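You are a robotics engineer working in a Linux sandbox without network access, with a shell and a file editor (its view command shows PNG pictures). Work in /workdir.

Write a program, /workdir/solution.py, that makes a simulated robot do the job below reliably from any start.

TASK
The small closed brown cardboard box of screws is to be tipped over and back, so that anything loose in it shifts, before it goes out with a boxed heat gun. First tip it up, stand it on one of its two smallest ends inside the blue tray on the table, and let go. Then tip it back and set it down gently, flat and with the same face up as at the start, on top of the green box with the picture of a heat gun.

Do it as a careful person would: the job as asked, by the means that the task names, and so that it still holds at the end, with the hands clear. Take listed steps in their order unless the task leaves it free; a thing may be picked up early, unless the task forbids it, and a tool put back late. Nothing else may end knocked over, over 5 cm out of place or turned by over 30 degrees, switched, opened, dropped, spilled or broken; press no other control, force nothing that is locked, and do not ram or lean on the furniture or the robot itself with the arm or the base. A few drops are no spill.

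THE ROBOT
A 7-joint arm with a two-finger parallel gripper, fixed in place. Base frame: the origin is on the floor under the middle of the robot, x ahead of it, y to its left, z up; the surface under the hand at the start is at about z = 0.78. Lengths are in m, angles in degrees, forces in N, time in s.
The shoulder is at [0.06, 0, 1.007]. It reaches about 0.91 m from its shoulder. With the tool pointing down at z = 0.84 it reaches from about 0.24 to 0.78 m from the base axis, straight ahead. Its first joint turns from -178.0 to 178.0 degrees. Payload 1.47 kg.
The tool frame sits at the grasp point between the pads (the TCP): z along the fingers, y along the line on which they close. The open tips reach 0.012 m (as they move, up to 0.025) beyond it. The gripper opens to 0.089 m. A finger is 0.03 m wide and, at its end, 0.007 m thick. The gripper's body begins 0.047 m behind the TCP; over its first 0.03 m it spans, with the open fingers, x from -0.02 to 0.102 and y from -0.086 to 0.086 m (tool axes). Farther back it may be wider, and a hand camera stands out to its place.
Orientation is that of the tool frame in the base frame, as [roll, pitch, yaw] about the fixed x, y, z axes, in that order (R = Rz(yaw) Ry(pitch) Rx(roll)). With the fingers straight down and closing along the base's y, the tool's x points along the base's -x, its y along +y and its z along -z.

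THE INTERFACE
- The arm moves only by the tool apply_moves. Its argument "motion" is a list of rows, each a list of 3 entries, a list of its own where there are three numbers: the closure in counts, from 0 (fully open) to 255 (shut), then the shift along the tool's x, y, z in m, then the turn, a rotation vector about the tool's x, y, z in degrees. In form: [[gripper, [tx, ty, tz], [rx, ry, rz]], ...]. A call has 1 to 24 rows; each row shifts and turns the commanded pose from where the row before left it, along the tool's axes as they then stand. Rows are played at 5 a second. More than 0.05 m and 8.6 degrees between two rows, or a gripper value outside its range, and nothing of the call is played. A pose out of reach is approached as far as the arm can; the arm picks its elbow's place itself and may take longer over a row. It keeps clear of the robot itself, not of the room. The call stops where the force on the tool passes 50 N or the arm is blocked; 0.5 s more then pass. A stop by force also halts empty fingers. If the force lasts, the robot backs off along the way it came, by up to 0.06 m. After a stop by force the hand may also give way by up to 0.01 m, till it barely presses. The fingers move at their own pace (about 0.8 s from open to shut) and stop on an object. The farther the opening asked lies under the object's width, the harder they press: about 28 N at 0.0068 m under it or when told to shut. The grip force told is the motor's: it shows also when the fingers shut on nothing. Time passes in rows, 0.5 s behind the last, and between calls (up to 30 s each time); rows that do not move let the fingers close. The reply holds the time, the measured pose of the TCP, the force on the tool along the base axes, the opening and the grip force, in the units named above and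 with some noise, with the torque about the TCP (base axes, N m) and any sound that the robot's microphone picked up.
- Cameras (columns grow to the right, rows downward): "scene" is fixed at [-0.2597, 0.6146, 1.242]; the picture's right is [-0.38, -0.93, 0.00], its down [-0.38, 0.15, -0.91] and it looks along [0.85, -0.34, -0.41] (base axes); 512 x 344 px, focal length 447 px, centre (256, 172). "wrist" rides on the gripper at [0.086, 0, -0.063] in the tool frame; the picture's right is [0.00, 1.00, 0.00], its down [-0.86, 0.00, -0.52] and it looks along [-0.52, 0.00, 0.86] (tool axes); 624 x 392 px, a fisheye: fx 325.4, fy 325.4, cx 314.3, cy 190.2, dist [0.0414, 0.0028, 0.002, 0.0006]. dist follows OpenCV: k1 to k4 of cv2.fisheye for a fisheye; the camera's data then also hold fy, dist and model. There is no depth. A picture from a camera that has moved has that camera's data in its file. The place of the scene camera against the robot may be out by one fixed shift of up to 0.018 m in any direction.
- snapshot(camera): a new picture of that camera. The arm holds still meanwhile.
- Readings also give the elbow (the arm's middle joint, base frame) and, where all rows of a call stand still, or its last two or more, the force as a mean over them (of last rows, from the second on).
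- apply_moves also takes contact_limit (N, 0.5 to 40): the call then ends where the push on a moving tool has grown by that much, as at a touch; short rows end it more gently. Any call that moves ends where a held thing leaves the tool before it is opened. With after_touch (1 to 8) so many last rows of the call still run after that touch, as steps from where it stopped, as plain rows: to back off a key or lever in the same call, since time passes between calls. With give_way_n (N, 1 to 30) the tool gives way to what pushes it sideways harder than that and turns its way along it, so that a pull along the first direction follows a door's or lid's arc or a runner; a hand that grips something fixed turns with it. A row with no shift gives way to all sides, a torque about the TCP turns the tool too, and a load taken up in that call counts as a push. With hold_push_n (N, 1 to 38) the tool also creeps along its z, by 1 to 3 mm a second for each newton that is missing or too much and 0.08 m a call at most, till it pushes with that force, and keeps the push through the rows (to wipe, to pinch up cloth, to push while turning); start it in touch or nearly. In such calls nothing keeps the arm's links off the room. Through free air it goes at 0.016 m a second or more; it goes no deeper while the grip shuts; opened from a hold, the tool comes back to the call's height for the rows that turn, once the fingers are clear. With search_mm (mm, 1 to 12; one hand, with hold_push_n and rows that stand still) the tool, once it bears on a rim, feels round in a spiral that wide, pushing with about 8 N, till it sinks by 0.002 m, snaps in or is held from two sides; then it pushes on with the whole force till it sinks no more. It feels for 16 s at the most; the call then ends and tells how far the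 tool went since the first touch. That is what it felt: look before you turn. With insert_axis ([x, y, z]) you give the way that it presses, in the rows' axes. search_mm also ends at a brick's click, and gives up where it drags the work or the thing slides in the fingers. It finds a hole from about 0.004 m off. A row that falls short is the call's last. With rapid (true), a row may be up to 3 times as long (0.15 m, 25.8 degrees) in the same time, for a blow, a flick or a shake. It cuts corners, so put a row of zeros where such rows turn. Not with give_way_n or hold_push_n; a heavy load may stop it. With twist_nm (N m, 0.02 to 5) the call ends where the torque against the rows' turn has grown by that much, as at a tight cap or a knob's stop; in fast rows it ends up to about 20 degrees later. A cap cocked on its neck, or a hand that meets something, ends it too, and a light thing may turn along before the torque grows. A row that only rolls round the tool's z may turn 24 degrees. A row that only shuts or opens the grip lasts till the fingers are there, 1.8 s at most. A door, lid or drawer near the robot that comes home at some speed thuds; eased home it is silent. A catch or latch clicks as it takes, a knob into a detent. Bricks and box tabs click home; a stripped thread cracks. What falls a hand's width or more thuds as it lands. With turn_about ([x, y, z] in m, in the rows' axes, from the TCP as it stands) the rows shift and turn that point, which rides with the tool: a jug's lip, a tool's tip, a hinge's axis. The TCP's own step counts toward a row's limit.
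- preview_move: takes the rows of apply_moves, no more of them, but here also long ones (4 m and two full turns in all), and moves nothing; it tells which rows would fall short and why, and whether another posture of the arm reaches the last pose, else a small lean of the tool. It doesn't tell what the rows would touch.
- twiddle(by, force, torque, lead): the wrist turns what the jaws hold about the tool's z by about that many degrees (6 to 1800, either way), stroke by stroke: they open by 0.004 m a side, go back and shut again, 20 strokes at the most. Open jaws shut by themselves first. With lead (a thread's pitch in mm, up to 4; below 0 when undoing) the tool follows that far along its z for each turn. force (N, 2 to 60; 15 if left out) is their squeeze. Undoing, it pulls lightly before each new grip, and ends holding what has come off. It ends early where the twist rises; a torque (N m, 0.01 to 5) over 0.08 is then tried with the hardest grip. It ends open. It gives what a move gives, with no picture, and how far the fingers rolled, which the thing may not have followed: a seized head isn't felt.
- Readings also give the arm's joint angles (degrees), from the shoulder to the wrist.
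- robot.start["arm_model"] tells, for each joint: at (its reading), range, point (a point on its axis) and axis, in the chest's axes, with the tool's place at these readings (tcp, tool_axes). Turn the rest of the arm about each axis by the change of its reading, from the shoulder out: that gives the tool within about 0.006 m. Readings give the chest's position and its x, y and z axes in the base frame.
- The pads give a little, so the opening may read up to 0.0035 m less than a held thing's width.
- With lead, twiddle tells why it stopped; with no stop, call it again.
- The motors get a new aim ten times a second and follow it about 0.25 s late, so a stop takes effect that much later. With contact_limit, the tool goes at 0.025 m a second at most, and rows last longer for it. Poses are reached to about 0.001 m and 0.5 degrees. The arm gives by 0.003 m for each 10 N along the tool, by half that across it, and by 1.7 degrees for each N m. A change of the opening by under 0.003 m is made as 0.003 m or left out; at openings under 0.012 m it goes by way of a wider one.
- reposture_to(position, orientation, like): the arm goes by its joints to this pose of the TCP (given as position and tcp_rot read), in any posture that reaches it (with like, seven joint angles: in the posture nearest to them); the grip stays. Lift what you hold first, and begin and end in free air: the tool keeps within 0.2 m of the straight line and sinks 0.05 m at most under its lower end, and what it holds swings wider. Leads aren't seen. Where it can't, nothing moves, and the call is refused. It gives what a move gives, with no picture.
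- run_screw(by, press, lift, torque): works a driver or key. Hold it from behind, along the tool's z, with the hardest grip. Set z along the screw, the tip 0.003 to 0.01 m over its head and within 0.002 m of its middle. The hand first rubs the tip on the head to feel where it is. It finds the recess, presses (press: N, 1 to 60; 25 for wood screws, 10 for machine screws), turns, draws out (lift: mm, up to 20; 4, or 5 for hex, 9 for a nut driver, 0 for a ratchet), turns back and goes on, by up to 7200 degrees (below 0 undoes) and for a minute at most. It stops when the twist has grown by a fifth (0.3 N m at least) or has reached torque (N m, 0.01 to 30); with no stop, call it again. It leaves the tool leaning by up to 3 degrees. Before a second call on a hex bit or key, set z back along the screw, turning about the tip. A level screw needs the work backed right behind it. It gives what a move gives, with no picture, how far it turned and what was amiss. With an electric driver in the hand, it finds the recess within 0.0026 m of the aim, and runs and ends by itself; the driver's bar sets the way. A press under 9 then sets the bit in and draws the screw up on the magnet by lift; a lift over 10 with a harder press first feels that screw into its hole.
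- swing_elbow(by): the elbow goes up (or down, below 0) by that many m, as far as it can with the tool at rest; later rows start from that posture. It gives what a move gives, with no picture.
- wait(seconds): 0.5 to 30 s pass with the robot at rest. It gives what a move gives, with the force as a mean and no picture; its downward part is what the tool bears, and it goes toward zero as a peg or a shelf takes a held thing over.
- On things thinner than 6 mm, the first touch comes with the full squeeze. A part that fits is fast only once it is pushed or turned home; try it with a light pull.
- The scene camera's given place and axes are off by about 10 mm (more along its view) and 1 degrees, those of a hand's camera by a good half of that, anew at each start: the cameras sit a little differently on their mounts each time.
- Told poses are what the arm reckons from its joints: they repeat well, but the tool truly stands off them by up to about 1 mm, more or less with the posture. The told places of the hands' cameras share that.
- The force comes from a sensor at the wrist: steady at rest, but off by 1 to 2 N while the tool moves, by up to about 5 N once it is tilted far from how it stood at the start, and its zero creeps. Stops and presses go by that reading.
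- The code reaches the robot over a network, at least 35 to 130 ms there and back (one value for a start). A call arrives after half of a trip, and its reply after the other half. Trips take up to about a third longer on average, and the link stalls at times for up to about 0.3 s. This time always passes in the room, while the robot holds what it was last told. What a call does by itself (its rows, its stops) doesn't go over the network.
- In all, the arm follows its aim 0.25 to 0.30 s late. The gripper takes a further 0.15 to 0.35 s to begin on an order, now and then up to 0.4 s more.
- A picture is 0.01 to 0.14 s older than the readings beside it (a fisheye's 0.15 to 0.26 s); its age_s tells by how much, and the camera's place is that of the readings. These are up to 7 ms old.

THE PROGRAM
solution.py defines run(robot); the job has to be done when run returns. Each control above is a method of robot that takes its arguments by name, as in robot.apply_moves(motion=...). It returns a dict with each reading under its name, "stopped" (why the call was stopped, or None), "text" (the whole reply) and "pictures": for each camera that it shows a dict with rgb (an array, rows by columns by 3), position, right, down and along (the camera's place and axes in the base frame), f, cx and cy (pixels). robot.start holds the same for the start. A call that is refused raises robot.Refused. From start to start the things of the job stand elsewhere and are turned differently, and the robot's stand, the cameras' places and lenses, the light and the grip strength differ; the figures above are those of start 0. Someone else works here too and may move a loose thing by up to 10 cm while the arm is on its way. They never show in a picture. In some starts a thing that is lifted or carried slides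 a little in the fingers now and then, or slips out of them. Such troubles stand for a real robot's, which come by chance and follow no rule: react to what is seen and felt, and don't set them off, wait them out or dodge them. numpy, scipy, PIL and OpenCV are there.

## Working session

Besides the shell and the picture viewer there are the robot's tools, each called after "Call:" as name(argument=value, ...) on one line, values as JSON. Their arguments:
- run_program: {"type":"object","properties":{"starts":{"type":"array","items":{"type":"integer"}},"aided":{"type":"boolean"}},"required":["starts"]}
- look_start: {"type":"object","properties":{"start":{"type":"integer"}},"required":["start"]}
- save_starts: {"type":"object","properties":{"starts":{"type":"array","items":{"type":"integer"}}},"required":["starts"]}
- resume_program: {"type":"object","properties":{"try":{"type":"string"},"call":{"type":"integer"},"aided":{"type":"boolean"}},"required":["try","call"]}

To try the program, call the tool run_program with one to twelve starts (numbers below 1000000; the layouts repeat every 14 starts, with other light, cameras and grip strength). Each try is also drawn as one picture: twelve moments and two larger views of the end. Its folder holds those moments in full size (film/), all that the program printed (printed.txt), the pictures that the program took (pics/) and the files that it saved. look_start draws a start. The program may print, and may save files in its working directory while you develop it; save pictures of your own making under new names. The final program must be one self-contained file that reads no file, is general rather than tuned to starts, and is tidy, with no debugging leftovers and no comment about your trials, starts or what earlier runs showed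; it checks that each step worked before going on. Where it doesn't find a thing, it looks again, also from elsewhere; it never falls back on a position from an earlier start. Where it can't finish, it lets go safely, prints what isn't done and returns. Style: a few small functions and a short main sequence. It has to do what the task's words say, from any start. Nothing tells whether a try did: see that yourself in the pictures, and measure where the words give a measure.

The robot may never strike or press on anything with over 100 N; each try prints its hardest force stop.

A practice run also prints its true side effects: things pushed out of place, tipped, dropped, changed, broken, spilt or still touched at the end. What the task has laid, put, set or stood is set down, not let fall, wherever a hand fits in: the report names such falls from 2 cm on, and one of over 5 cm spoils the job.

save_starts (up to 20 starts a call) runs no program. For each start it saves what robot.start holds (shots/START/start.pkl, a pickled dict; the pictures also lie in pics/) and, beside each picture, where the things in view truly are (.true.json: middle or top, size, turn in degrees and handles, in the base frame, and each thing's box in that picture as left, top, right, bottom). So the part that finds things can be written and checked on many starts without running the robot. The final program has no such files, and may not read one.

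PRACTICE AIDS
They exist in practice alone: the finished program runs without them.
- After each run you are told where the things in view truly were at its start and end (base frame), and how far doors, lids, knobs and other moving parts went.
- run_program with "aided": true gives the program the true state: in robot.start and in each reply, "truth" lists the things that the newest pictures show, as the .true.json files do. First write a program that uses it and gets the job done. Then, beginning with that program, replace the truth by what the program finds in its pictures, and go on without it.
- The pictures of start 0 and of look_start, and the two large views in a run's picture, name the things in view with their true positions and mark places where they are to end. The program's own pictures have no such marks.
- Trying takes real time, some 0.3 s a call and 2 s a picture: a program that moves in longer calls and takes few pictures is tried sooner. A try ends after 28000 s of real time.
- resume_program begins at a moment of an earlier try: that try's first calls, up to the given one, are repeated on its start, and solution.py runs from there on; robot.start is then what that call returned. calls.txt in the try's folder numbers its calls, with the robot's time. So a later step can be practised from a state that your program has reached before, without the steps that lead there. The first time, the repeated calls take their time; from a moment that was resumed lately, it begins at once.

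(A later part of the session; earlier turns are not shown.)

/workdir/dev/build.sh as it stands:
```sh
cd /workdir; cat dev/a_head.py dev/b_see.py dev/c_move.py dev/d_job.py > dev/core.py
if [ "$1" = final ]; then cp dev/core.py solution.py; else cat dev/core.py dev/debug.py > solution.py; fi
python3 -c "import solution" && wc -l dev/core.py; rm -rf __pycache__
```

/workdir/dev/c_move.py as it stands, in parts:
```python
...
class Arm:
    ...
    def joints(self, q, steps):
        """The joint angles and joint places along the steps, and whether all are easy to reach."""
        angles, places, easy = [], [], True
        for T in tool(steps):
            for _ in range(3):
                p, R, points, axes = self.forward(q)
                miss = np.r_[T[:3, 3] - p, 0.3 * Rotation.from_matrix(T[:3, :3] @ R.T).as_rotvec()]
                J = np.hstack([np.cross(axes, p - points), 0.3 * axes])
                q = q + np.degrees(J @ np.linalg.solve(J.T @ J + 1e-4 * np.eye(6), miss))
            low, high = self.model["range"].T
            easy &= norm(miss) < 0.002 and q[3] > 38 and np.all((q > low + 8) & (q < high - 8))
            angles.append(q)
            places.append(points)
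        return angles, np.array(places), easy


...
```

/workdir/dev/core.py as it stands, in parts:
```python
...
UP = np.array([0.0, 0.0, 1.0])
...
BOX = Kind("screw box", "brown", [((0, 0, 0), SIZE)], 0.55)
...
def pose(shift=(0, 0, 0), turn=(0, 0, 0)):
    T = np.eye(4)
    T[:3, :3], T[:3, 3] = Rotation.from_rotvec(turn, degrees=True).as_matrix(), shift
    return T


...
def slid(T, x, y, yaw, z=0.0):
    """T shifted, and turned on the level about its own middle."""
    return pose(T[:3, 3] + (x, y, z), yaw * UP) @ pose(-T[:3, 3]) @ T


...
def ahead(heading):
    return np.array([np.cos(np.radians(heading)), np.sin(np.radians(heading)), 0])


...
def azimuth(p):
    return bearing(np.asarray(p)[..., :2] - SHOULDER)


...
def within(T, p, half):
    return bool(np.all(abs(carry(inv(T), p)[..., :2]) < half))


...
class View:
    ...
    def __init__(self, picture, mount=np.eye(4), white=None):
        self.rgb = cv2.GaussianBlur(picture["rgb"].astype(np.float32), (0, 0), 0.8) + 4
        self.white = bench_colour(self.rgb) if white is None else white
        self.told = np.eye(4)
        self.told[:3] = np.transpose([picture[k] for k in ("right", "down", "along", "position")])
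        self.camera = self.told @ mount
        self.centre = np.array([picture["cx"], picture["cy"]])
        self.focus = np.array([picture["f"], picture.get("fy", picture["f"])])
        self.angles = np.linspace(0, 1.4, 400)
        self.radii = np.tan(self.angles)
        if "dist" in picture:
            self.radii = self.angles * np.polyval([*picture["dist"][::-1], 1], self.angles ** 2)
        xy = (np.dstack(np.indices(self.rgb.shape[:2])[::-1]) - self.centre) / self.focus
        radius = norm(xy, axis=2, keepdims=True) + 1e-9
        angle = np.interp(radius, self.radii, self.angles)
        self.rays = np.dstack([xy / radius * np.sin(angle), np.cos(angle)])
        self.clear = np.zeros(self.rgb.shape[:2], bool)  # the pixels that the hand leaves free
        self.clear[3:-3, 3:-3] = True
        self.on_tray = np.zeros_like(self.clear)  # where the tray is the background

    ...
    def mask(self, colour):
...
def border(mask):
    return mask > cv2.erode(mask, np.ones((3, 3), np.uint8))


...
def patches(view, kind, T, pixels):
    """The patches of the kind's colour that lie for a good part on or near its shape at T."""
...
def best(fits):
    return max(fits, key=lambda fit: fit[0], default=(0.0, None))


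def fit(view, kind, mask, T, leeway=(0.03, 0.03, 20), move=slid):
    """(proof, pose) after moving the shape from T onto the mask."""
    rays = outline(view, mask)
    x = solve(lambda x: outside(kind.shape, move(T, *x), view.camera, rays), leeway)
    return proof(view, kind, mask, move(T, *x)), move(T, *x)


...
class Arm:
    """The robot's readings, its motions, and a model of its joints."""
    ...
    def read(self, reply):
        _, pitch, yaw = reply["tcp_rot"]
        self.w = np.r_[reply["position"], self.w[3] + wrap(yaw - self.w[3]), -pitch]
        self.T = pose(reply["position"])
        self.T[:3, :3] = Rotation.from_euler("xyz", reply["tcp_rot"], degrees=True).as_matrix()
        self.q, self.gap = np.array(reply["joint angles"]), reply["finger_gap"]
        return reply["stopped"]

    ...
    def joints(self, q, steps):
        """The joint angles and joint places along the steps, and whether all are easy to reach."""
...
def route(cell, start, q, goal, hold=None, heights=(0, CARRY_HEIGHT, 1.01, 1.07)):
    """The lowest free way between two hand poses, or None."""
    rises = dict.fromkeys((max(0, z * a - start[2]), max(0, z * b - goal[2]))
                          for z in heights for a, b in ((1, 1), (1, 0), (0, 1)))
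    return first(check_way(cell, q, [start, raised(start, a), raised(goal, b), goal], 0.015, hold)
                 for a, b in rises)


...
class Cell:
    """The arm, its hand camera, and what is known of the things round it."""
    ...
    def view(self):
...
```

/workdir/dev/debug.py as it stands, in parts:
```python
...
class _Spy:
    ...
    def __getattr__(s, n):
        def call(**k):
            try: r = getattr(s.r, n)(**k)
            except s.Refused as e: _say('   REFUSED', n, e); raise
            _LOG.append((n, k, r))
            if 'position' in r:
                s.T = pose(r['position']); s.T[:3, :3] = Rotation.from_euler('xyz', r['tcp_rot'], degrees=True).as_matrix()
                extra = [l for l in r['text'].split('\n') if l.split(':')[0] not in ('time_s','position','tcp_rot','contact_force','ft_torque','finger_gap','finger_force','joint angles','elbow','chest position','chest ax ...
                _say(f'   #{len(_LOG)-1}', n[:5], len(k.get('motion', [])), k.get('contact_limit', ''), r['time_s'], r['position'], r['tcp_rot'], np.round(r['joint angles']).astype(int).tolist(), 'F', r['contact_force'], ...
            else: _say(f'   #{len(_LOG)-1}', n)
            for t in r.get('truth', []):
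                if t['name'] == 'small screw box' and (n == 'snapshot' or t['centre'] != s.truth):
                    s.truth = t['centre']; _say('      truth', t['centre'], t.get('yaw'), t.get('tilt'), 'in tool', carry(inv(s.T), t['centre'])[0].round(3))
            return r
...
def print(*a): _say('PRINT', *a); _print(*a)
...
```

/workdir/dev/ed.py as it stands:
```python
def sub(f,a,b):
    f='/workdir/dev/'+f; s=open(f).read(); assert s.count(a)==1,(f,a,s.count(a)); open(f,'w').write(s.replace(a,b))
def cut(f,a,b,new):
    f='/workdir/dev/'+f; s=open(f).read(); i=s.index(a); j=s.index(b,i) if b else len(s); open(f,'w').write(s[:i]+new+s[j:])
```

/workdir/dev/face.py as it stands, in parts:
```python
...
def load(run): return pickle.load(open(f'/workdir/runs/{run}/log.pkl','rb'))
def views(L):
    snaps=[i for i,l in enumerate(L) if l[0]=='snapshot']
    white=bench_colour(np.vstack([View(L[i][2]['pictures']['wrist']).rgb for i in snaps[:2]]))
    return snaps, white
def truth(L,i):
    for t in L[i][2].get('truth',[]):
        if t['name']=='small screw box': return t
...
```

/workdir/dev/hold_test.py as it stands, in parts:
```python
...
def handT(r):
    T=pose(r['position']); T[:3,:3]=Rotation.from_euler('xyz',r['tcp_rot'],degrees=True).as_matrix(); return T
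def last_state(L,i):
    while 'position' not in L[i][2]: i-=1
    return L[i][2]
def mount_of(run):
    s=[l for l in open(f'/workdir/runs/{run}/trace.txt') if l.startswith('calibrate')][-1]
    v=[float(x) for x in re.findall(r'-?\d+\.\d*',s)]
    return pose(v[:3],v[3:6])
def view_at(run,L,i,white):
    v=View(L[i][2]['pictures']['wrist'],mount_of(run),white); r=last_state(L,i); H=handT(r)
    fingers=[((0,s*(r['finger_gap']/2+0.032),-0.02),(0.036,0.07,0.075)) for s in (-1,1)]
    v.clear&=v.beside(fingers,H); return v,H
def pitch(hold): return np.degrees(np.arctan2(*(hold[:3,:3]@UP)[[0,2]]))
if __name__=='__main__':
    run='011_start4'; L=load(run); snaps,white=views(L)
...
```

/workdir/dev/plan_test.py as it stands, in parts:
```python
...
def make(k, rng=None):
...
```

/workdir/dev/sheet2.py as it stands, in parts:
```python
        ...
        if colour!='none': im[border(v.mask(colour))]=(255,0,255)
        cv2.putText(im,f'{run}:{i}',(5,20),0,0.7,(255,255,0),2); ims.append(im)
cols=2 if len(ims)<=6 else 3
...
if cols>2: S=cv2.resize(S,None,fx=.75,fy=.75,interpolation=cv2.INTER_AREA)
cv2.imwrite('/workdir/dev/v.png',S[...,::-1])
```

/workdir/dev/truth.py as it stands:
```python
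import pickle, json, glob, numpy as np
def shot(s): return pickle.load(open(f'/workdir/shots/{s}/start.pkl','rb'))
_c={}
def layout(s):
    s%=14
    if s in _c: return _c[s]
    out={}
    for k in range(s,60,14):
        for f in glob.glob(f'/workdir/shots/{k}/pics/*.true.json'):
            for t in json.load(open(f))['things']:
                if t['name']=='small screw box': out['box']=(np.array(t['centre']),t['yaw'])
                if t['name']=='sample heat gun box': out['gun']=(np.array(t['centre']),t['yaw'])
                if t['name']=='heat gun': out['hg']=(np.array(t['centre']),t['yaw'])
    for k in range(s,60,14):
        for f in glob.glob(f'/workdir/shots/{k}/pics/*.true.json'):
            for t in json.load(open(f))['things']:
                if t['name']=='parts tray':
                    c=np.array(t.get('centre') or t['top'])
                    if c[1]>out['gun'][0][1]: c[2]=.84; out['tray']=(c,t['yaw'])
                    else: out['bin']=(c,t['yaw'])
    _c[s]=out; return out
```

Call:
run_program(starts=[4,6,7,26,5], aided=true)

```text
start 4: the program ran to its end; ended at 310 s after 157 calls; force stops 0; side effects: none; picture: runs/012_start4/film.png
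truly, at the start (base frame, m): small screw box middle [0.133, 0.561, 0.797], turned -37.0 degrees; parts tray top [0.327, 0.463, 0.784], turned -129.0 degrees; sample heat gun box middle [0.549, 0.215, 0.82], turned -135.0 degrees; parts tray middle [0.327, 0.463, 0.84], turned -129.0 degrees; parts tray middle [0.761, 0.003, 0.84], turned -43.0 degrees
truly, at the end (base frame, m): small screw box middle [0.301, 0.446, 0.819], turned 140.0 degrees; sample heat gun box middle [0.549, 0.215, 0.82], turned -135.0 degrees; parts tray middle [0.327, 0.463, 0.84], turned -129.0 degrees
truly, parts that move: heat gun switch slides from 0 (shut) to 16 (open) mm: 0 at the start, 0 to 0 on the way, 0 at the end
Looking again: the screw box slipped out of the fingers.
Looking again: the screw box is not where it was.
Looking again: the screw box is not where it was.
Looking again: the screw box is not where it was.
Looking again: the screw box is not where it was.
Looking again: the screw box is not where it was.
Looking again: the screw box is not where it was.
Looking again: the screw box is not where it was.
Looking again: the screw box is not where it was.
Looking again: the screw box is not where it was.
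Looking again: the screw box is not where it was.
Not done: standing the screw box in the tray and laying it on the heat gun box; too many tries went wrong.

start 6: the program ran to its end; ended at 152 s after 73 calls; force stops 0; side effects: none; picture: runs/012_start6/film.png
truly, at the start (base frame, m): small screw box middle [0.126, 0.694, 0.797], turned -135.0 degrees; sample heat gun box middle [0.529, 0.306, 0.82], turned -135.0 degrees
truly, at the end (base frame, m): small screw box middle [0.544, 0.296, 0.877], turned -161.0 degrees; parts tray top [0.352, 0.547, 0.784], turned -61.0 degrees; sample heat gun box middle [0.529, 0.306, 0.82], turned -135.0 degrees; parts tray middle [0.742, 0.093, 0.84], turned -43.0 degrees; parts tray middle [0.352, 0.547, 0.84], turned -61.0 degrees
truly, parts that move: heat gun switch slides from 0 (shut) to 16 (open) mm: 0 at the start, 0 to 0 on the way, 0 at the end
Done: the screw box stood on end in the tray and now lies on the heat gun box.

start 7: the program ran to its end; ended at 167 s after 81 calls; force stops 0; side effects: none; picture: runs/012_start7/film.png
truly, at the start (base frame, m): small screw box middle [0.088, 0.591, 0.797], turned -135.0 degrees; sample heat gun box middle [0.491, 0.202, 0.82], turned -135.0 degrees; parts tray middle [0.228, 0.414, 0.84], turned -107.0 degrees
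truly, at the end (base frame, m): small screw box middle [0.495, 0.207, 0.877], turned 115.0 degrees; sample heat gun box middle [0.491, 0.202, 0.82], turned -135.0 degrees; parts tray middle [0.703, -0.01, 0.84], turned -43.0 degrees; parts tray middle [0.228, 0.414, 0.84], turned -107.0 degrees
truly, parts that move: heat gun switch slides from 0 (shut) to 16 (open) mm: 0 at the start, 0 to 0 on the way, 0 at the end
Looking again: the screw box slipped out of the fingers.
Done: the screw box stood on end in the tray and now lies on the heat gun box.
It fell on the way, so which face is up was judged from how it rolled.

start 26: the program ran to its end; ended at 86 s after 39 calls; force stops 0; side effects: none; picture: runs/012_start26/film.png
truly, at the start (base frame, m): small screw box middle [0.239, 0.615, 0.797], turned 57.0 degrees; sample heat gun box middle [0.578, 0.177, 0.82], turned 44.0 degrees; parts tray middle [0.816, 0.019, 0.84], turned -43.0 degrees
truly, at the end (base frame, m): small screw box middle [0.165, 0.603, 0.797], turned 141.0 degrees; parts tray top [0.392, 0.443, 0.784], turned -44.0 degrees; sample heat gun box middle [0.578, 0.177, 0.82], turned 44.0 degrees; parts tray middle [0.392, 0.443, 0.84], turned -44.0 degrees; heat gun middle [-0.047, 0.861, 0.816], turned -65.0 degrees; heat gun switch middle [-0.052, 0.893, 0.816], slid to 0.0 (shut 0.0, open 0.016)
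truly, parts that move: heat gun switch slides from 0 (shut) to 16 (open) mm: 0 at the start, 0 to 0 on the way, 0 at the end
Looking again: the screw box slipped out of the fingers.
Not done: standing the screw box in the tray and laying it on the heat gun box; the blue tray was not found.

start 5: the program ran to its end; ended at 109 s after 52 calls; force stops 0; side effects: none; picture: runs/012_start5/film.png
truly, at the start (base frame, m): small screw box middle [0.207, 0.47, 0.797], turned 178.0 degrees; parts tray top [0.395, 0.26, 0.784], turned -97.0 degrees; sample heat gun box middle [0.675, -0.009, 0.82], turned -140.0 degrees; parts tray middle [0.395, 0.26, 0.84], turned -97.0 degrees
truly, at the end (base frame, m): small screw box middle [0.676, -0.006, 0.877], turned 90.0 degrees; sample heat gun box middle [0.675, -0.009, 0.82], turned -140.0 degrees; parts tray middle [0.892, -0.199, 0.84], turned -43.0 degrees; parts tray middle [0.395, 0.26, 0.84], turned -97.0 degrees
Done: the screw box stood on end in the tray and now lies on the heat gun box.
```

```bash
cd /workdir; cat > dev/tr.sh <<'E'
#!/bin/sh
# compact trace: RUN [width] 
grep -v -e '^bench_frame' -e '^detect_carton' -e 'snapshot$' /workdir/runs/$1/trace.txt | uniq | sed -e 's/np.float64//g; s/array//g; s/  */ /g; s/\[ /[/g; s/, /,/g; s/stopped in row \([0-9]*\): the force on the tool changed.*/TOUCH \1/; s/ F \[[^]]*\]//; s/ apply//; s/\[[-0-9]*\(,[-0-9]*\)\{6\}\]//; s/(screw box)//' | cut -c1-${2:-150}
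E
sh dev/tr.sh 012_start4 | sed -n '14,62p'; echo; sh dev/tr.sh 012_start26 | sed -n '10,90p'
```

```text
search  -> (T([0.134 0.5645 0.7975] rv[0. 0. -36.]),.) 0.2s
plan_transfer (tray_spots/0.95) -> (G(front[0. 1. 0.] tilt 52.5 carry 52.5 up[-0. -1. -0.] w0.07),way) 0.6s
 #11 11 24.4 [0.1168,0.542,0.8776] [-179.9,-52.5,54.2]  0.089 0.1 
 truth [0.133,0.561,0.797] -37.0 0 in tool [-0.049 0.002 0.069]
track  -> T([0.1318 0.5613 0.7975] rv[0. 0. -36.]) proof 0.96 0.1s
 #13 3 25.9 [0.1165,0.5382,0.8784] [-179.9,-52.5,53.7]  0.089 0.0 
 #14 5 6 29.7 [0.1145,0.5383,0.8078] [-179.8,-52.4,54.1]  0.089 0.0 
 truth [0.133,0.561,0.797] -37.0 0 in tool [0.009 0.002 0.03 ]
track  -> T([0.1313 0.5616 0.7975] rv[0. 0. -36.1]) proof 0.96 0.0s
 #16 3 6 31.1 [0.1151,0.5393,0.808] [179.4,-52.4,54.2]  0.089 0.1 
 #17 6 33.5 [0.1151,0.5392,0.8084] [179.5,-52.4,54.1]  0.0685 23.6 
 truth [0.134,0.562,0.798] -37.0 0 in tool [0.01 0.002 0.03 ]
 #18 12 36.6 [0.115,0.5387,0.9542] [-179.8,-52.5,54.0]  0.0685 22.9 
 truth [0.133,0.562,0.944] -36.0 1 in tool [0.01 0.001 0.03 ]
 #19 9 39.1 [0.2765,0.422,0.9547] [-179.8,-52.7,14.7]  0.0589 0.1 stopped in row 8: the held thing left the tool; the commanded pose is ['stopped in r
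 truth [0.232,0.445,0.819] 140.0 90 in tool [-0.13 -0.033 0.053]
PRINT Looking again: the screw box slipped out of the fingers.
 #20 6 41.6 [0.2761,0.4221,0.9548] [-179.9,-52.7,14.7]  0.089 0.1 
let_go () -> None 0.0s
 #21 12 44.6 [0.2888,0.3964,1.0805] [-179.7,-31.2,60.1]  0.089 0.0 
 truth [0.232,0.445,0.819] 140.0 90 in tool [-0.124 -0.072 0.231]
search (blue tray) -> (T([0.3285 0.4651 0.84 ] rv[0. 0. 51.]),.) 0.3s
 #23 12 48.0 [0.4776,0.1845,1.0805] [179.7,-31.0,23.9]  0.089 0.1 
 truth [0.232,0.445,0.819] 140.0 90 in tool [-0.237 -0.339 0.161]
search (heat gun box) -> (T([0.5516 0.217 0.82 ] rv[0. 0. -136.]),.) 0.2s
 #25 13 51.5 [0.2243,0.3942,1.0803] [179.8,-30.9,67.5]  0.089 0.0 
 truth [0.232,0.445,0.819] 140.0 90 in tool [-0.091 -0.013 0.25 ]
search  -> (T([0.2331 0.4478 0.819 ] rv[37. 90. 0.]),.) 0.6s
name_faces () -> T([0.2331 0.4478 0.819 ] rv[37. 90. 0.]) last T([0.2551 0.4679 0.9439] rv[0.1 0.3 -63.7]) fell True 0.0s
plan_transfer (tray_spots/0.95) -> None 0.0s
plan_transfer (tray_spots/0.00) -> None 0.0s
plan_drag (tray_spots/0.00) -> (way,[[0.2511 0.4478 0.878 128.8674 0. ]
 [0.3311 0.4478 0.878 128.8674 0. ]]) 0.3s
 #27 6 55.4 [0.2244,0.3941,1.0802] [179.8,-30.9,67.5]  0.0294 0.2 
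 #28 13 58.6 [0.2502,0.4481,0.948] [-179.9,-0.4,129.0]  0.0294 0.0 
 truth [0.232,0.445,0.819] 140.0 90 in tool [0.008 -0.016 0.129]
track  -> T([0.2331 0.4469 0.819 ] rv[37.5 90. 0. ]) proof 0.56 0.1s
 #30 4 5 62.1 [0.2513,0.4474,0.8941] [180.0,0.0,129.0]  0.0294 0.1 
 #31 20 3 65.3 [0.2516,0.4481,0.8785] [180.0,0.0,128.5]  0.0294 0.0 TOUCH 13
 #32 13 68.5 [0.3315,0.4484,0.8777] [-179.9,-0.2,128.6]  0.0301 0.7 
 truth [0.302,0.446,0.819] 142.0 91 in tool [0.016 -0.024 0.059]
 #33 7 70.5 [0.3314,0.4487,0.9466] [-180.0,0.0,128.5]  0.0294 0.1 
 truth [0.301,0.446,0.819] 140.0 90 in tool [0.017 -0.025 0.128]
 #34 6 73.2 [0.3315,0.4487,0.9465] [-180.0,0.0,128.5]  0.089 0.0 
 #35 16 77.0 [0.2725,0.3772,1.0795] [179.7,-31.1,60.7]  0.089 0.1 
 truth [0.301,0.446,0.819] 140.0 90 in tool [-0.071 -0.01 0.261]
search  -> (T([0.3035 0.4478 0.819 ] rv[37.6 90. 0. ]),.) 0.5s
name_faces () -> T([0.3035 0.4478 0.819 ] rv[37.6 90. 0. ]) last T([0.3127 0.4472 0.8183] rv[-167.4 89.8 155.2]) fell False 0.0s
plan_transfer (tray_spots/0.95) -> (G(front[0. 1. 0.] tilt -30.0 carry -30.0 up[0. 1. 0.] w0.035),way) 0.4s

 truth [0.239,0.615,0.797] 57.0 0 in tool [-0.23 -0.524 0.19 ]
search (heat gun box) -> (T([0.5736 0.1783 0.82 ] rv[0. 0. 44.]),.) 0.2s
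 #9 21 23.1 [0.1688,0.5828,1.082] [-179.6,-31.1,79.2]  0.0887 0.1 
 truth [0.239,0.615,0.797] 57.0 0 in tool [-0.109 0.065 0.267]
search  -> (T([0.2362 0.6157 0.7975] rv[0. 0. 57.7]),.) 0.2s
plan_transfer (tray_spots/0.95) -> None 0.3s
plan_transfer (bench_spots/0.00) -> (G(front[0. 1. 0.] tilt -7.5 carry -7.5 up[0. 0. 1.] w0.07),way) 1.8s
 #11 14 29.0 [0.2368,0.6156,0.8751] [179.9,7.8,147.7]  0.0887 0.1 
 truth [0.239,0.615,0.797] 57.0 0 in tool [0.008 0.001 0.078]
track  -> T([0.2385 0.6144 0.7975] rv[0. 0. 57.1]) proof 0.95 0.1s
 #13 3 30.6 [0.2386,0.615,0.8749] [180.0,7.3,147.2]  0.0887 0.0 
 #14 5 6 34.5 [0.2386,0.6136,0.8048] [180.0,7.3,147.2]  0.0887 0.0 
 truth [0.239,0.615,0.797] 57.0 0 in tool [0.001 0.001 0.008]
track  -> T([0.2395 0.6146 0.7975] rv[0. 0. 57.4]) proof 0.95 0.1s
 #16 3 6 36.0 [0.2389,0.6148,0.805] [179.9,7.8,147.2]  0.0887 0.1 
 #17 6 38.5 [0.239,0.6156,0.8055] [179.8,7.8,147.2]  0.0687 20.2 
 truth [0.24,0.616,0.798] 57.0 0 in tool [0. 0.001 0.008]
 #18 5 40.2 [0.2393,0.615,0.8247] [-179.6,7.4,147.3]  0.0687 21.2 
 truth [0.24,0.615,0.817] 57.0 1 in tool [0. 0. 0.008]
 #19 14 45.3 [0.1583,0.5998,0.8248] [179.9,7.9,-129.6]  0.0684 21.1 
 truth [0.169,0.611,0.798] 140.0 0 in tool [-0.012 -0.001 0.029]
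has_slid () -> True T([-0.0119 0.001 0.0304] rv[-173.1 -0.2 89.8]) 0.0s
 #21 3 48.2 [0.1514,0.5872,0.847] [-179.8,7.4,-129.6]  0.0684 20.9 
 truth [0.162,0.598,0.82] 140.0 1 in tool [-0.011 -0.001 0.029]
has_slid () -> False T([-0.0119 0.001 0.0304] rv[-173.1 -0.2 89.8]) 0.1s
 #23 4 8 50.0 [0.1515,0.5874,0.8458] [179.9,6.8,-129.5]  0.0684 20.3 
 truth [0.162,0.598,0.818] 140.0 1 in tool [-0.011 -0.001 0.029]
 #24 13 2.5 53.3 [0.1504,0.5875,0.8276] [179.9,6.8,-129.5]  0.0684 20.7 
 truth [0.161,0.598,0.8] 140.0 1 in tool [-0.011 -0.002 0.029]
 #25 13 2.5 54.6 [0.1516,0.5878,0.8257] [179.9,7.1,-129.5]  0.0684 20.6 TOUCH 4
 truth [0.162,0.598,0.798] 140.0 1 in tool [-0.011 -0.002 0.029]
 #26 6 56.9 [0.1516,0.5879,0.8257] [179.9,7.1,-129.5]  0.0887 0.1 
 truth [0.162,0.598,0.797] 140.0 0 in tool [-0.011 -0.002 0.03 ]
 #27 7 59.0 [0.1518,0.5875,0.8961] [179.9,7.1,-129.5]  0.0887 0.1 
 #28 wait 0 61.1 [0.1518,0.5875,0.8959] [179.9,7.1,-129.5]  0.0887 0.0 
 truth [0.162,0.598,0.797] 140.0 0 in tool [-0.002 -0.001 0.1 ]
track  -> T([0.1602 0.5987 0.7975] rv[0. 0. 140.9]) proof 0.95 0.1s
plan_transfer (tray_spots/0.95) -> (G(front[-0. -1. -0.] tilt 52.5 carry 52.5 up[0. 1. 0.] w0.07),way) 1.5s
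 #30 15 66.8 [0.1469,0.5808,0.8857] [179.9,-24.5,134.6]  0.0887 0.1 
 #31 15 70.5 [0.1419,0.5779,0.8782] [-179.7,-52.7,50.5]  0.0887 0.1 
 truth [0.162,0.598,0.797] 140.0 0 in tool [-0.047 0.003 0.072]
track  -> T([0.1611 0.5962 0.7975] rv[0. 0. 141.3]) proof 0.95 0.1s
 #33 3 72.1 [0.1434,0.5742,0.878] [180.0,-52.2,51.3]  0.0887 0.0 
 #34 5 6 76.0 [0.1435,0.5742,0.8077] [-179.8,-52.6,51.6]  0.0887 0.0 
 truth [0.162,0.598,0.797] 140.0 0 in tool [0.01 -0. 0.03]
track  -> T([0.1615 0.5963 0.7975] rv[0. 0. 141.3]) proof 0.96 0.1s
 #36 3 6 77.5 [0.1445,0.574,0.8077] [-179.8,-52.6,51.1]  0.0887 0.0 
 #37 6 80.0 [0.1445,0.5739,0.8081] [-179.8,-52.6,51.0]  0.0684 21.0 
 truth [0.164,0.598,0.798] 141.0 0 in tool [0.011 0. 0.031]
 #38 12 83.0 [0.1444,0.5758,0.9548] [179.8,-52.5,51.2]  0.0589 0.0 stopped in row 12: the held thing left the tool; the commanded pose is ['heard: thu
 truth [0.165,0.603,0.797] 141.0 0 in tool [-0.104 -0.001 0.123]
PRINT Looking again: the screw box slipped out of the fingers.
 #39 6 85.4 [0.1444,0.5758,0.9548] [179.8,-52.5,51.2]  0.0887 0.2 
let_go () -> None 0.0s
search TROUBLE the blue tray was not found
let_go () -> None 0.0s
PRINT Not done: standing the screw box in the tray and laying it on the heat gun box; the blue tray was not found.
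```

```bash
cd /workdir; sh dev/tr.sh 012_start7 | grep -B6 -A22 'held thing'; sh dev/tr.sh 012_start7 | tail -5
```

```text
track  -> T([0.2025 0.4149 0.834 ] rv[-90. -0. -52.6]) proof 0.61 0.1s
 #53 3 6 109.2 [0.2109,0.4209,0.8621] [-180.0,37.4,37.7]  0.0884 0.2 
 #54 6 111.8 [0.211,0.421,0.8625] [-179.9,37.4,37.8]  0.0664 22.2 
 truth [0.208,0.419,0.834] 128.0 90 in tool [0.014 -0. 0.025]
 #55 13 115.1 [0.2106,0.4209,0.882] [-179.7,-17.4,37.5]  0.0664 21.3 
 truth [0.228,0.434,0.863] 127.0 35 in tool [0.015 0. 0.025]
 #56 13 116.8 [0.211,0.4209,0.9171] [179.9,-37.4,38.0]  0.0575 0.1 stopped in row 6: the held thing left the tool; the commanded pose is ['stopped in 
 truth [0.227,0.433,0.801] 131.0 0 in tool [-0.055 0. 0.104]
PRINT Looking again: the screw box slipped out of the fingers.
 #57 6 119.1 [0.2107,0.4209,0.9171] [179.9,-37.4,38.0]  0.0888 0.1 
 #58 7 121.2 [0.211,0.4204,0.9862] [179.9,-37.4,38.0]  0.0888 0.1 
let_go () -> None 0.0s
 #59 8 123.4 [0.1986,0.3409,1.0802] [-179.8,-31.0,68.2]  0.0888 0.1 
 truth [0.227,0.433,0.801] 131.0 0 in tool [-0.061 -0.007 0.289]
search (blue tray) -> (T([0.2284 0.4139 0.84 ] rv[0. 0. 73.7]),.) 0.3s
 #61 12 127.0 [0.4199,0.1687,1.0806] [-180.0,-31.3,24.7]  0.0888 0.0 
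 truth [0.227,0.433,0.801] 131.0 0 in tool [-0.201 -0.321 0.205]
search (heat gun box) -> (T([0.4932 0.2036 0.82 ] rv[0. 0. -136.]),.) 0.2s
 #63 12 130.5 [0.2004,0.3619,1.0808] [179.8,-30.7,68.7]  0.0888 0.1 
 truth [0.227,0.433,0.801] 131.0 0 in tool [-0.078 -0.002 0.279]
search  -> (T([0.2272 0.4349 0.8015] rv[0. 0. -49.]),.) 0.4s
name_faces () -> T([0.2272 0.4349 0.8015] rv[0. 0. -49.]) last T([0.2304 0.4365 0.865 ] rv[-15.1 0.3 -52.4]) fell True 0.0s
plan_transfer (carton_spots/0.95) -> (G(front[0. 1. 0.] tilt 0.0 carry 0.0 up[0. 0. 1.] w0.07),way) 0.2s
 #65 11 134.2 [0.2268,0.4354,0.9402] [-179.8,0.1,41.2]  0.0888 0.2 
 truth [0.227,0.433,0.801] 131.0 0 in tool [-0.001 0.002 0.139]
track  -> T([0.2245 0.4311 0.8015] rv[0. 0. -49.2]) proof 0.91 0.1s
 #67 3 135.7 [0.2242,0.4305,0.9396] [179.8,-0.2,40.7]  0.0888 0.0 
 #68 7 6 142.1 [0.2244,0.4313,0.8069] [-179.9,-0.1,40.8]  0.0888 0.0 
 truth [0.227,0.433,0.801] 131.0 0 in tool [0.003 0. 0.006]
 truth [0.495,0.207,0.877] 115.0 0 in tool [0.003 -0.001 0.091]
track  -> T([0.4938 0.2058 0.8775] rv[0. 0. -64.1]) proof 0.89 0.1s
 #81 5 167.1 [0.493,0.2049,1.028] [-180.0,-0.1,25.2]  0.0884 0.1 
PRINT Done: the screw box stood on end in the tray and now lies on the heat gun box.
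PRINT It fell on the way,so which face is up was judged from how it rolled.
```

```bash
cd /workdir; sh dev/tr.sh 012_start4 | sed -n '63,70p'; cat > dev/sheet3.py <<'E'
from hold_test import *
def tray_of(run):
    s=[l for l in open(f'/workdir/runs/{run}/trace.txt') if l.startswith('calibrate')][-1]
    n=[float(x) for x in re.findall(r'-?\d+\.\d*',s)]; return pose(n[6:9],n[11]*UP)
def full_view(run,L,i,white):
    import core
    class Rb:
        start=L[0][2]
        def snapshot(s,camera): return L[i][2]
    c=Cell(Rb()); c.arm.read(last_state(L,i)); c.mount=mount_of(run); c.white=white; c.tray=tray_of(run)
    return c,c.view()
if __name__=='__main__':
    ims=[]; colour='brown'; gain=1
    for a in sys.argv[1:]:
        if a[0]=='x': gain=float(a[1:]); continue
        if ':' not in a: colour=a; continue
        run,ids=a.split(':'); L=load(run); snaps,white=views(L)
        for i in map(int,ids.split(',')):
            i=min(s for s in snaps if s>=i)
            c,v=full_view(run,L,i,white); im=np.uint8(np.clip(L[i][2]['pictures']['wrist']['rgb']*float(gain),0,255))
            if colour!='none': im[border(v.mask(colour))]=(255,0,255); im[border(np.uint8(v.clear))]=(0,255,0)
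            cv2.putText(im,f'{run}:{i}',(5,20),0,0.7,(255,255,0),2); ims.append(im)
    cols=2 if len(ims)<=6 else 3
    while len(ims)%cols: ims.append(ims[0]*0)
    S=np.vstack([np.hstack(ims[i:i+cols]) for i in range(0,len(ims),cols)])
    if cols>2: S=cv2.resize(S,None,fx=.75,fy=.75,interpolation=cv2.INTER_AREA)
    cv2.imwrite('/workdir/dev/v.png',S[...,::-1])
E
cd dev; python3 sheet3.py x1.6 012_start4:29,39 012_start7:49,52
```

```text
 #37 6 80.4 [0.2725,0.3773,1.0794] [179.7,-31.1,60.7]  0.0547 0.1 
 #38 12 83.4 [0.3204,0.4703,0.9395] [179.9,30.0,52.5]  0.0547 0.0 
 truth [0.301,0.446,0.819] 140.0 90 in tool [0.033 -0.001 0.12 ]
track  -> T([0.3018 0.4457 0.819 ] rv[37.3 90. 0. ]) proof 0.95 0.1s
 #40 3 84.9 [0.3184,0.4678,0.9407] [179.9,30.0,52.5]  0.0547 0.1 
 #41 6 6 90.3 [0.319,0.4682,0.8317] [179.9,30.0,52.6]  0.0547 0.1 
 truth [0.301,0.446,0.819] 140.0 90 in tool [-0.018 -0.001 0.025]
track  -> None proof 0.25 0.1s
```

View /workdir/dev/v.png

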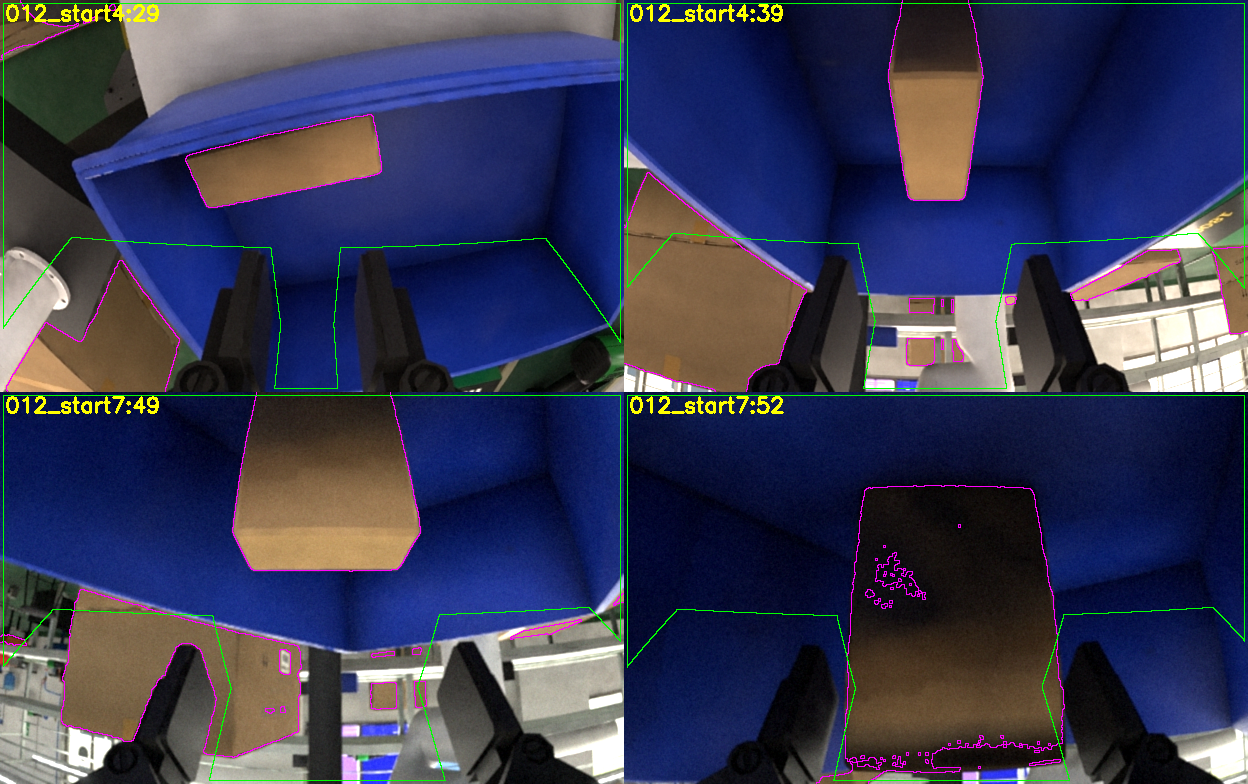

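```bash
cd /workdir/dev; python3 sheet3.py x2.5 012_start4:42 012_start7:69; cd ..; sh dev/tr.sh 012_start7 | grep -A3 '#68'
```

```text
 #68 7 6 142.1 [0.2244,0.4313,0.8069] [-179.9,-0.1,40.8]  0.0888 0.0 
 truth [0.227,0.433,0.801] 131.0 0 in tool [0.003 0. 0.006]
track  -> T([0.2244 0.4296 0.8015] rv[0. 0. -49.5]) proof 0.89 0.1s
 #70 3 6 143.7 [0.224,0.4304,0.8072] [-179.9,-0.1,40.8]  0.0888 0.0 
```

View /workdir/dev/v.png

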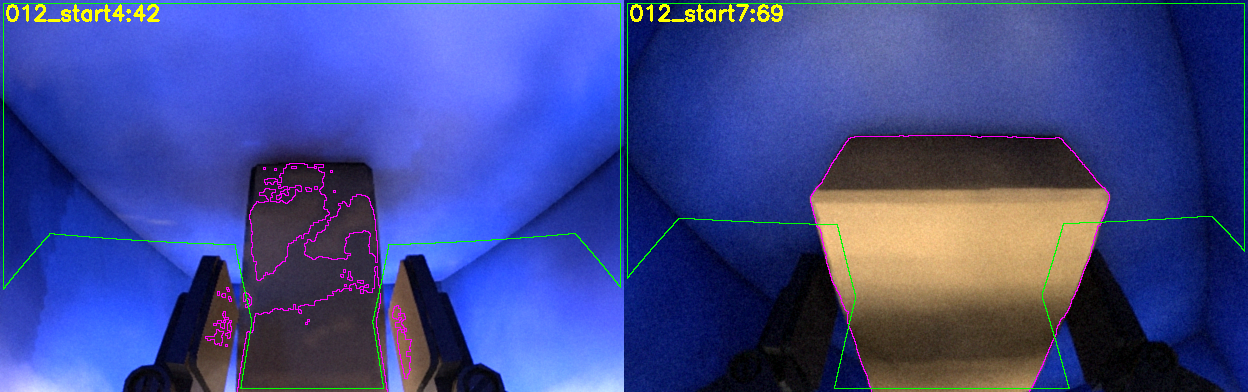

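```bash
cd /workdir/dev; cat > tray_mask_test.py <<'E'
from sheet3 import *
import os, core
def true_box(t):
    z=t['centre'][2]; T=pose(t['centre'],t['yaw']*UP)
    if t['tilt'] in (0,1,2,178,179,180): return T
    if abs(t['tilt']-90)>2: return None
    if abs(z-0.834)<0.002: return T@pose(turn=(90,0,0))
    if abs(z-0.819)<0.002: return T@pose(turn=(0,90,0))
rules={'old':lambda r,g,b: np.log(b/r)<0.25,'d.06':lambda r,g,b:b-r<0.06,'d.09':lambda r,g,b:b-r<0.09,'d.12':lambda r,g,b:b-r<0.12,'d.16':lambda r,g,b:b-r<0.16,'mix':lambda r,g,b:b-1.2*r<0.06,'bg':lambda r,g,b:b-1.1*g<0.06}
print(list(rules)); seen=set()
for run in sorted(os.listdir('/workdir/runs')):
    if not os.path.exists(f'/workdir/runs/{run}/trace.txt'): continue
    L=load(run)
    try: snaps,white=views(L); tray=tray_of(run)
    except Exception: continue
    for i in snaps:
        t=truth(L,i); r=last_state(L,i)
        if t is None or r['finger_force']>10 or not within(tray,np.array(t['centre']),(.15,.1)) or norm(np.array(r['position'][:2])-t['centre'][:2])>0.11: continue
        key=(run,tuple(np.round(np.array(r['position'])/.03)),round(r['tcp_rot'][1]/20))
        B=true_box(t)
        if key in seen or B is None: continue
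        seen.add(key); c,v=full_view(run,L,i,white); on=v.on_tray.copy(); v.on_tray[:]=False; base=v.mask('brown'); out=[]
        if abs(t['tilt']-90)<3 and t['centre'][2]<0.825: Bs=[B,slid(B,0,0,90)]
        else: Bs=[B]
        for n,f in rules.items():
            m=cv2.morphologyEx(np.uint8(base|(on&f(*np.moveaxis(v.rgb/v.white,-1,0)))),cv2.MORPH_OPEN,np.ones((3,3),np.uint8))
            v.mask=lambda colour:m
            s,T=best(fit(v,BOX,patches(v,BOX,B,10),B,(0.03,0.03,20,0.001)) for B in Bs); out.append('%.2f/%d'%(s,1000*norm(T[:2,3]-B[:2,3])))
        print(run[1:3]+run[9:],i,'z%.2f'%r['position'][2],' '.join(out),flush=True)
E
export OMP_NUM_THREADS=1; python3 tray_mask_test.py
```

```text
['old', 'd.06', 'd.09', 'd.12', 'd.16', 'mix', 'bg']
0812 89 z0.94 0.94/1 0.95/0 0.94/0 0.94/1 0.95/1 0.94/1 0.95/0
0812 93 z1.08 0.97/1 0.97/1 0.97/1 0.96/1 0.95/1 0.96/1 0.97/1
0812 99 z1.08 0.96/0 0.96/0 0.97/0 0.97/0 0.97/2 0.96/0 0.97/0
0812 103 z0.94 0.93/1 0.91/2 0.90/2 0.89/2 0.88/1 0.93/1 0.94/1
0812 105 z0.86 0.93/1 0.93/1 0.92/1 0.92/1 0.93/1 0.93/1 0.93/1
0826 44 z0.94 0.93/0 0.94/0 0.94/0 0.93/0 0.94/0 0.93/0 0.94/0
0826 48 z0.86 0.40/0 0.40/1 0.40/0 0.41/0 0.12/13 0.40/0 0.40/1
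0826 53 z1.08 0.95/3 0.97/3 0.96/3 0.96/3 0.95/4 0.95/4 0.97/3
0833 34 z0.94 0.97/2 0.96/2 0.96/3 0.95/3 0.90/3 0.95/3 0.96/2
0833 38 z0.86 0.95/3 0.96/3 0.94/3 0.93/3 0.89/4 0.93/3 0.95/3
084 27 z0.94 0.95/1 0.95/1 0.95/1 0.95/1 0.92/0 0.95/1 0.95/1
084 31 z1.08 0.96/2 0.96/2 0.96/2 0.96/2 0.93/2 0.96/2 0.96/2
084 37 z1.08 0.96/2 0.96/2 0.95/2 0.95/2 0.93/1 0.96/2 0.96/2
084 42 z0.86 0.94/2 0.95/2 0.94/2 0.95/2 0.96/2 0.94/2 0.95/3
084 46 z1.08 0.97/3 0.97/3 0.97/3 0.97/2 0.95/2 0.96/2 0.97/3
084 57 z0.86 0.95/2 0.95/2 0.95/2 0.95/2 0.95/1 0.94/2 0.96/2
084 61 z1.08 0.96/2 0.96/2 0.95/2 0.95/2 0.92/1 0.95/2 0.96/2
084 63 z0.94 0.95/1 0.95/1 0.96/0 0.96/0 0.93/0 0.96/0 0.95/1
087 43 z0.94 0.94/1 0.95/1 0.95/1 0.95/0 0.94/0 0.95/1 0.96/1
087 49 z1.08 0.97/1 0.96/1 0.96/1 0.96/0 0.90/0 0.96/0 0.96/1
087 60 z0.86 0.91/3 0.92/2 0.92/2 0.91/2 0.87/1 0.91/2 0.92/2
087 66 z0.94 0.91/3 0.93/3 0.92/3 0.93/3 0.87/4 0.92/3 0.93/3
087 69 z0.86 0.92/3 0.92/3 0.90/3 0.93/3 0.84/3 0.90/3 0.91/3
087 103 z1.08 0.96/0 0.95/1 0.95/0 0.93/0 0.61/0 0.95/0 0.95/1
1126 49 z0.94 0.91/2 0.90/2 0.91/2 0.90/2 0.90/2 0.90/2 0.91/2
1126 51 z0.94 0.93/3 0.93/4 0.93/3 0.94/3 0.93/3 0.93/3 0.93/4
1126 54 z0.86 0.93/4 0.93/4 0.93/4 0.93/4 0.94/4 0.93/4 0.94/4
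1126 80 z1.08 0.95/3 0.95/3 0.95/3 0.95/3 0.91/3 0.95/3 0.95/3
1126 84 z0.94 0.95/1 0.96/1 0.95/1 0.87/1 0.58/2 0.93/1 0.95/1
1126 87 z0.81 0.94/1 0.95/1 0.95/1 0.94/1 0.08/5 0.93/1 0.94/1
114 28 z0.94 0.96/1 0.95/1 0.96/1 0.95/1 0.91/1 0.96/1 0.96/1
114 33 z0.86 0.94/2 0.95/2 0.95/2 0.95/2 0.96/2 0.94/2 0.96/2
115 32 z0.94 0.93/2 0.95/2 0.92/2 0.92/2 0.89/1 0.93/2 0.95/2
115 34 z0.94 0.95/2 0.95/2 0.94/2 0.94/2 0.88/2 0.95/2 0.95/2
115 37 z0.86 0.93/4 0.93/3 0.93/3 0.90/3 0.78/2 0.92/3 0.93/3
124 22 z1.08 0.95/3 0.96/3 0.96/3 0.93/3 0.86/4 0.94/3 0.96/3
124 26 z1.08 0.94/2 0.94/2 0.82/2 0.54/5 0.61/4 0.79/2 0.90/2
124 29 z0.95 0.56/2 0.56/2 0.56/2 0.56/2 0.55/2 0.56/2 0.56/2
124 36 z1.08 0.93/2 0.95/2 0.93/2 0.92/2 0.91/2 0.93/2 0.95/2
124 39 z0.94 0.95/0 0.95/0 0.95/1 0.96/1 0.97/2 0.96/1 0.95/0
124 42 z0.83 0.23/13 0.01/17 0.67/7 0.61/7 0.81/5 0.60/8 0.01/14
124 51 z0.94 0.93/0 0.95/0 0.95/1 0.96/1 0.96/2 0.95/1 0.95/0
124 54 z0.83 0.20/129 -0.19/35 0.83/5 0.87/4 0.86/5 0.85/5 -0.24/37
125 31 z0.94 0.93/1 0.95/1 0.93/1 0.93/1 0.90/1 0.93/1 0.95/1
125 33 z0.94 0.97/1 0.96/1 0.96/1 0.96/1 0.96/1 0.96/1 0.97/2
125 36 z0.86 0.88/3 0.88/3 0.88/2 0.87/2 0.83/1 0.88/2 0.88/3
126 55 z0.94 0.96/1 0.96/1 0.97/1 0.97/1 0.97/1 0.97/1 0.96/1
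126 60 z0.86 0.92/1 0.90/1 0.86/1 0.80/1 0.56/1 0.90/1 0.90/1
127 47 z0.94 0.94/6 0.93/6 0.93/6 0.93/5 0.95/5 0.94/5 0.94/6
127 52 z0.86 0.61/7 0.61/6 0.62/6 0.59/5 0.54/2 0.63/6 0.63/6
127 60 z1.08 0.96/0 0.96/1 0.96/0 0.95/0 0.96/0 0.95/0 0.96/0
127 64 z1.08 0.96/1 0.96/1 0.97/1 0.96/0 0.96/0 0.96/0 0.96/1
127 66 z0.94 0.91/3 0.96/3 0.96/2 0.95/1 0.92/0 0.95/2 0.96/2
127 69 z0.81 0.88/4 0.87/4 0.87/4 0.87/3 0.88/3 0.88/3 0.86/4
```

```bash
cd /workdir/dev; cat > /tmp/w.py <<'E'
import sys; sys.path.insert(0,'/workdir/dev')
from sheet3 import *
import plan_test
run='012_start26'; L=load(run); c=plan_test.make(26); c.arm=Arm(type('R',(),{'start':L[0][2]})); c.arm.read(L[39][2]); print(c.arm.w,c.arm.q)
p=c.tray[:3,3]; h=azimuth(p); w=np.r_[p[:2]-0.08*ahead(h)[:2],1.08,h,31]; print(w, route(c,c.arm.w,c.arm.q,w,None,(1.01,1.07)))
E
python3 /tmp/w.py; grep -n '#3[0189]' ../runs/012_start26/trace.txt | cut -c1-150
```

```text
[   0.144    0.576    0.955 -308.8     52.5  ] [105.9  22.6  -3.3 110.4 101.2 -38.5 -65.5]
[ 0.344  0.379  1.08  53.151 31.   ] None
62:   #30 apply 15  66.8 [0.1469, 0.5808, 0.8857] [179.9, -24.5, 134.6] [39, 25, 41, 111, 8, 37, -66] F [0.5, 0.2, -0.4] 0.0887 0.1  
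63:   #31 apply 15  70.5 [0.1419, 0.5779, 0.8782] [-179.7, -52.7, 50.5] [110, 31, -8, 117, 84, -36, -40] F [0.3, 0.5, 0.0] 0.0887 0.1  
75:   #38 apply 12  83.0 [0.1444, 0.5758, 0.9548] [179.8, -52.5, 51.2] [106, 23, -3, 110, 101, -38, -66] F [0.1, 0.8, 0.1] 0.0589 0.0 stopped in row 1
78:   #39 apply 6  85.4 [0.1444, 0.5758, 0.9548] [179.8, -52.5, 51.2] [106, 23, -3, 110, 101, -38, -66] F [0.1, 0.7, 0.0] 0.0887 0.2  
```

```bash
cd /workdir/dev; cat > ik_test.py <<'E'
from hold_test import *
import os
def rows_to_w(T,rows):
    out=[]
    for _,s,r in rows:
        T=T@pose(s,r); e=Rotation.from_matrix(T[:3,:3]).as_euler('xyz',degrees=True); out.append([*T[:3,3],e[2],-e[1]])
    return np.array(out)
def calls(prefix=('011','012')):
  for run in sorted(os.listdir('/workdir/runs')):
    if not run.startswith(prefix) or not os.path.exists(f'/workdir/runs/{run}/log.pkl'): continue
    L=load(run); a=Arm(type('R',(),{'start':L[0][2]}))
    for i,(n,k,r) in enumerate(L):
        if n!='apply_moves' or r['stopped'] or i<3 or 'hold_push_n' in k: continue
        p=last_state(L,i-1); W=rows_to_w(handT(p),k['motion'])
        yield run,i,a,np.array(p['joint angles']),W,np.array(r['joint angles'])
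if __name__=='__main__':
    E=[]
    for run,i,a,q0,W,q1 in calls():
        Q=np.array(a.joints(q0,W)[0]); e=abs(Q[-1]-q1).max(); E.append(e)
        if e>15 and (abs(Q[:,5]).min()<25): print(run,i,np.int32(q0),np.int32(q1),np.int32(Q[-1]),'min j6 %.0f'%Q[:,5].min())
    print(len(E),np.percentile(E,[50,75,90,95,99]))
E
export OMP_NUM_THREADS=1; python3 ik_test.py
```

```text
011_start26 41 [ 91  30 -26  85  47  62 -88] [110   8 -48 118 -29  49  87] [140  31 -84 119   5  44  62] min j6 20
011_start4 11 [ 69 -20  12 131   7  38  -5] [  46   12   44  132 -107   36  127] [-15 -46  97 140 -35 -14  88] min j6 -15
012_start4 11 [ 70 -21  11 131   6  38  -4] [  47   12   43  132 -108   35  128] [-15 -47  97 139 -41 -14  93] min j6 -15
012_start5 23 [ 79 -16  -6 150  37  12 -49] [-23 -26  73 131 -12  63 105] [-33 -51  77 131  13  63  83] min j6 7
012_start5 52 [-50  11  41 123 -89  -1  78] [-92   8  87 129 -46   3  37] [-97   4  93 131 -29   0  23] min j6 -2
530 [ 0.7079  1.2673  2.6756  3.3056 24.2051]
```

```bash
cd /workdir/dev; python3 - <<'E'
from ed import *
sub('c_move.py',"easy &= norm(miss) < 0.002 and q[3] > 38 and np.all((q > low + 8) & (q < high - 8))","easy &= (norm(miss) < 0.002 and np.all((q > low + 8) & (q < high - 8))\n                     and q[3] > 38 and q[5] > 8)  # neither elbow nor wrist is stretched straight")
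E
sh build.sh; export OMP_NUM_THREADS=1; python3 plan_test.py
```

```text
1041 dev/core.py
0 True 1.3s T(+38>-53 d0.30 z0.95 tw+86>+31 f25) T(-38>+53 d0.30 z0.95 tw+31>+16 f20)
1 False 23.0s R(+8>+7 d0.08 z0.82 tw+36>+5 f25) R(+8>+7 d0.00 z0.82 tw+5>+6 f25) R(+8>+7 d0.00 z0.82 tw+6>+6 f25) R(+8>+7 d0.00 z0.82 tw+6>+6 f25) R(+8>+7 d0.00 z0.82 tw+6>+6 f25) R(+8>+7 d0.00 z0.82 tw+6>+6 f25) R(+8>+7 d0.00 z0.82 tw+6>+6 f25)
2 True 1.5s T(+52>-38 d0.28 z0.95 tw-60>-107 f25) T(-38>+52 d0.31 z0.95 tw-107>-77 f20)
3 True 0.7s T(+30>-60 d0.21 z0.95 tw-106>-65 f25) T(-38>+52 d0.35 z0.95 tw-65>-16 f18)
4 True 1.1s T(+52>-38 d0.19 z0.95 tw-31>-48 f18) T(-30>+60 d0.33 z0.95 tw-48>-49 f22)
5 True 1.0s T(-30>+60 d0.24 z0.95 tw+15>+71 f22) T(-38>+52 d0.43 z0.95 tw-109>-16 f14)
6 True 4.2s R(+0>+0 d0.10 z0.82 tw+50>+16 f17) T(+52>-38 d0.34 z0.95 tw+17>+96 f25) T(-30>+60 d0.24 z0.95 tw+96>+79 f22)
7 True 4.2s R(-8>-7 d0.06 z0.82 tw+48>-14 f25) T(+52>-38 d0.22 z0.95 tw-15>-32 f24) T(-30>+60 d0.34 z0.95 tw-32>-49 f22)
8 True 2.8s T(+52>-38 d0.31 z0.95 tw-64>-46 f25) T(-38>+53 d0.32 z1.01 tw-46>-29 f16)
9 True 0.9s T(+45>-45 d0.26 z0.95 tw-119>-81 f25) T(-30>+60 d0.40 z0.95 tw-81>-45 f14)
10 True 1.2s T(+52>-38 d0.28 z0.95 tw-79>-33 f25) T(-38>+53 d0.37 z0.95 tw-33>-31 f18)
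11 True 4.0s R(+0>+0 d0.07 z0.82 tw+50>-16 f25) T(+30>-60 d0.27 z0.95 tw-16>-93 f25) T(-38>+52 d0.35 z0.95 tw-93>-0 f13)
12 True 4.6s R(-15>-15 d0.08 z0.83 tw+73>+166 f25) T(+45>-45 d0.27 z0.95 tw-14>-61 f25) T(-38>+53 d0.34 z0.95 tw-61>-16 f17)
13 True 1.2s T(+52>-38 d0.21 z0.95 tw-54>-61 f25) T(-30>+60 d0.31 z0.95 tw-61>-47 f22)
```

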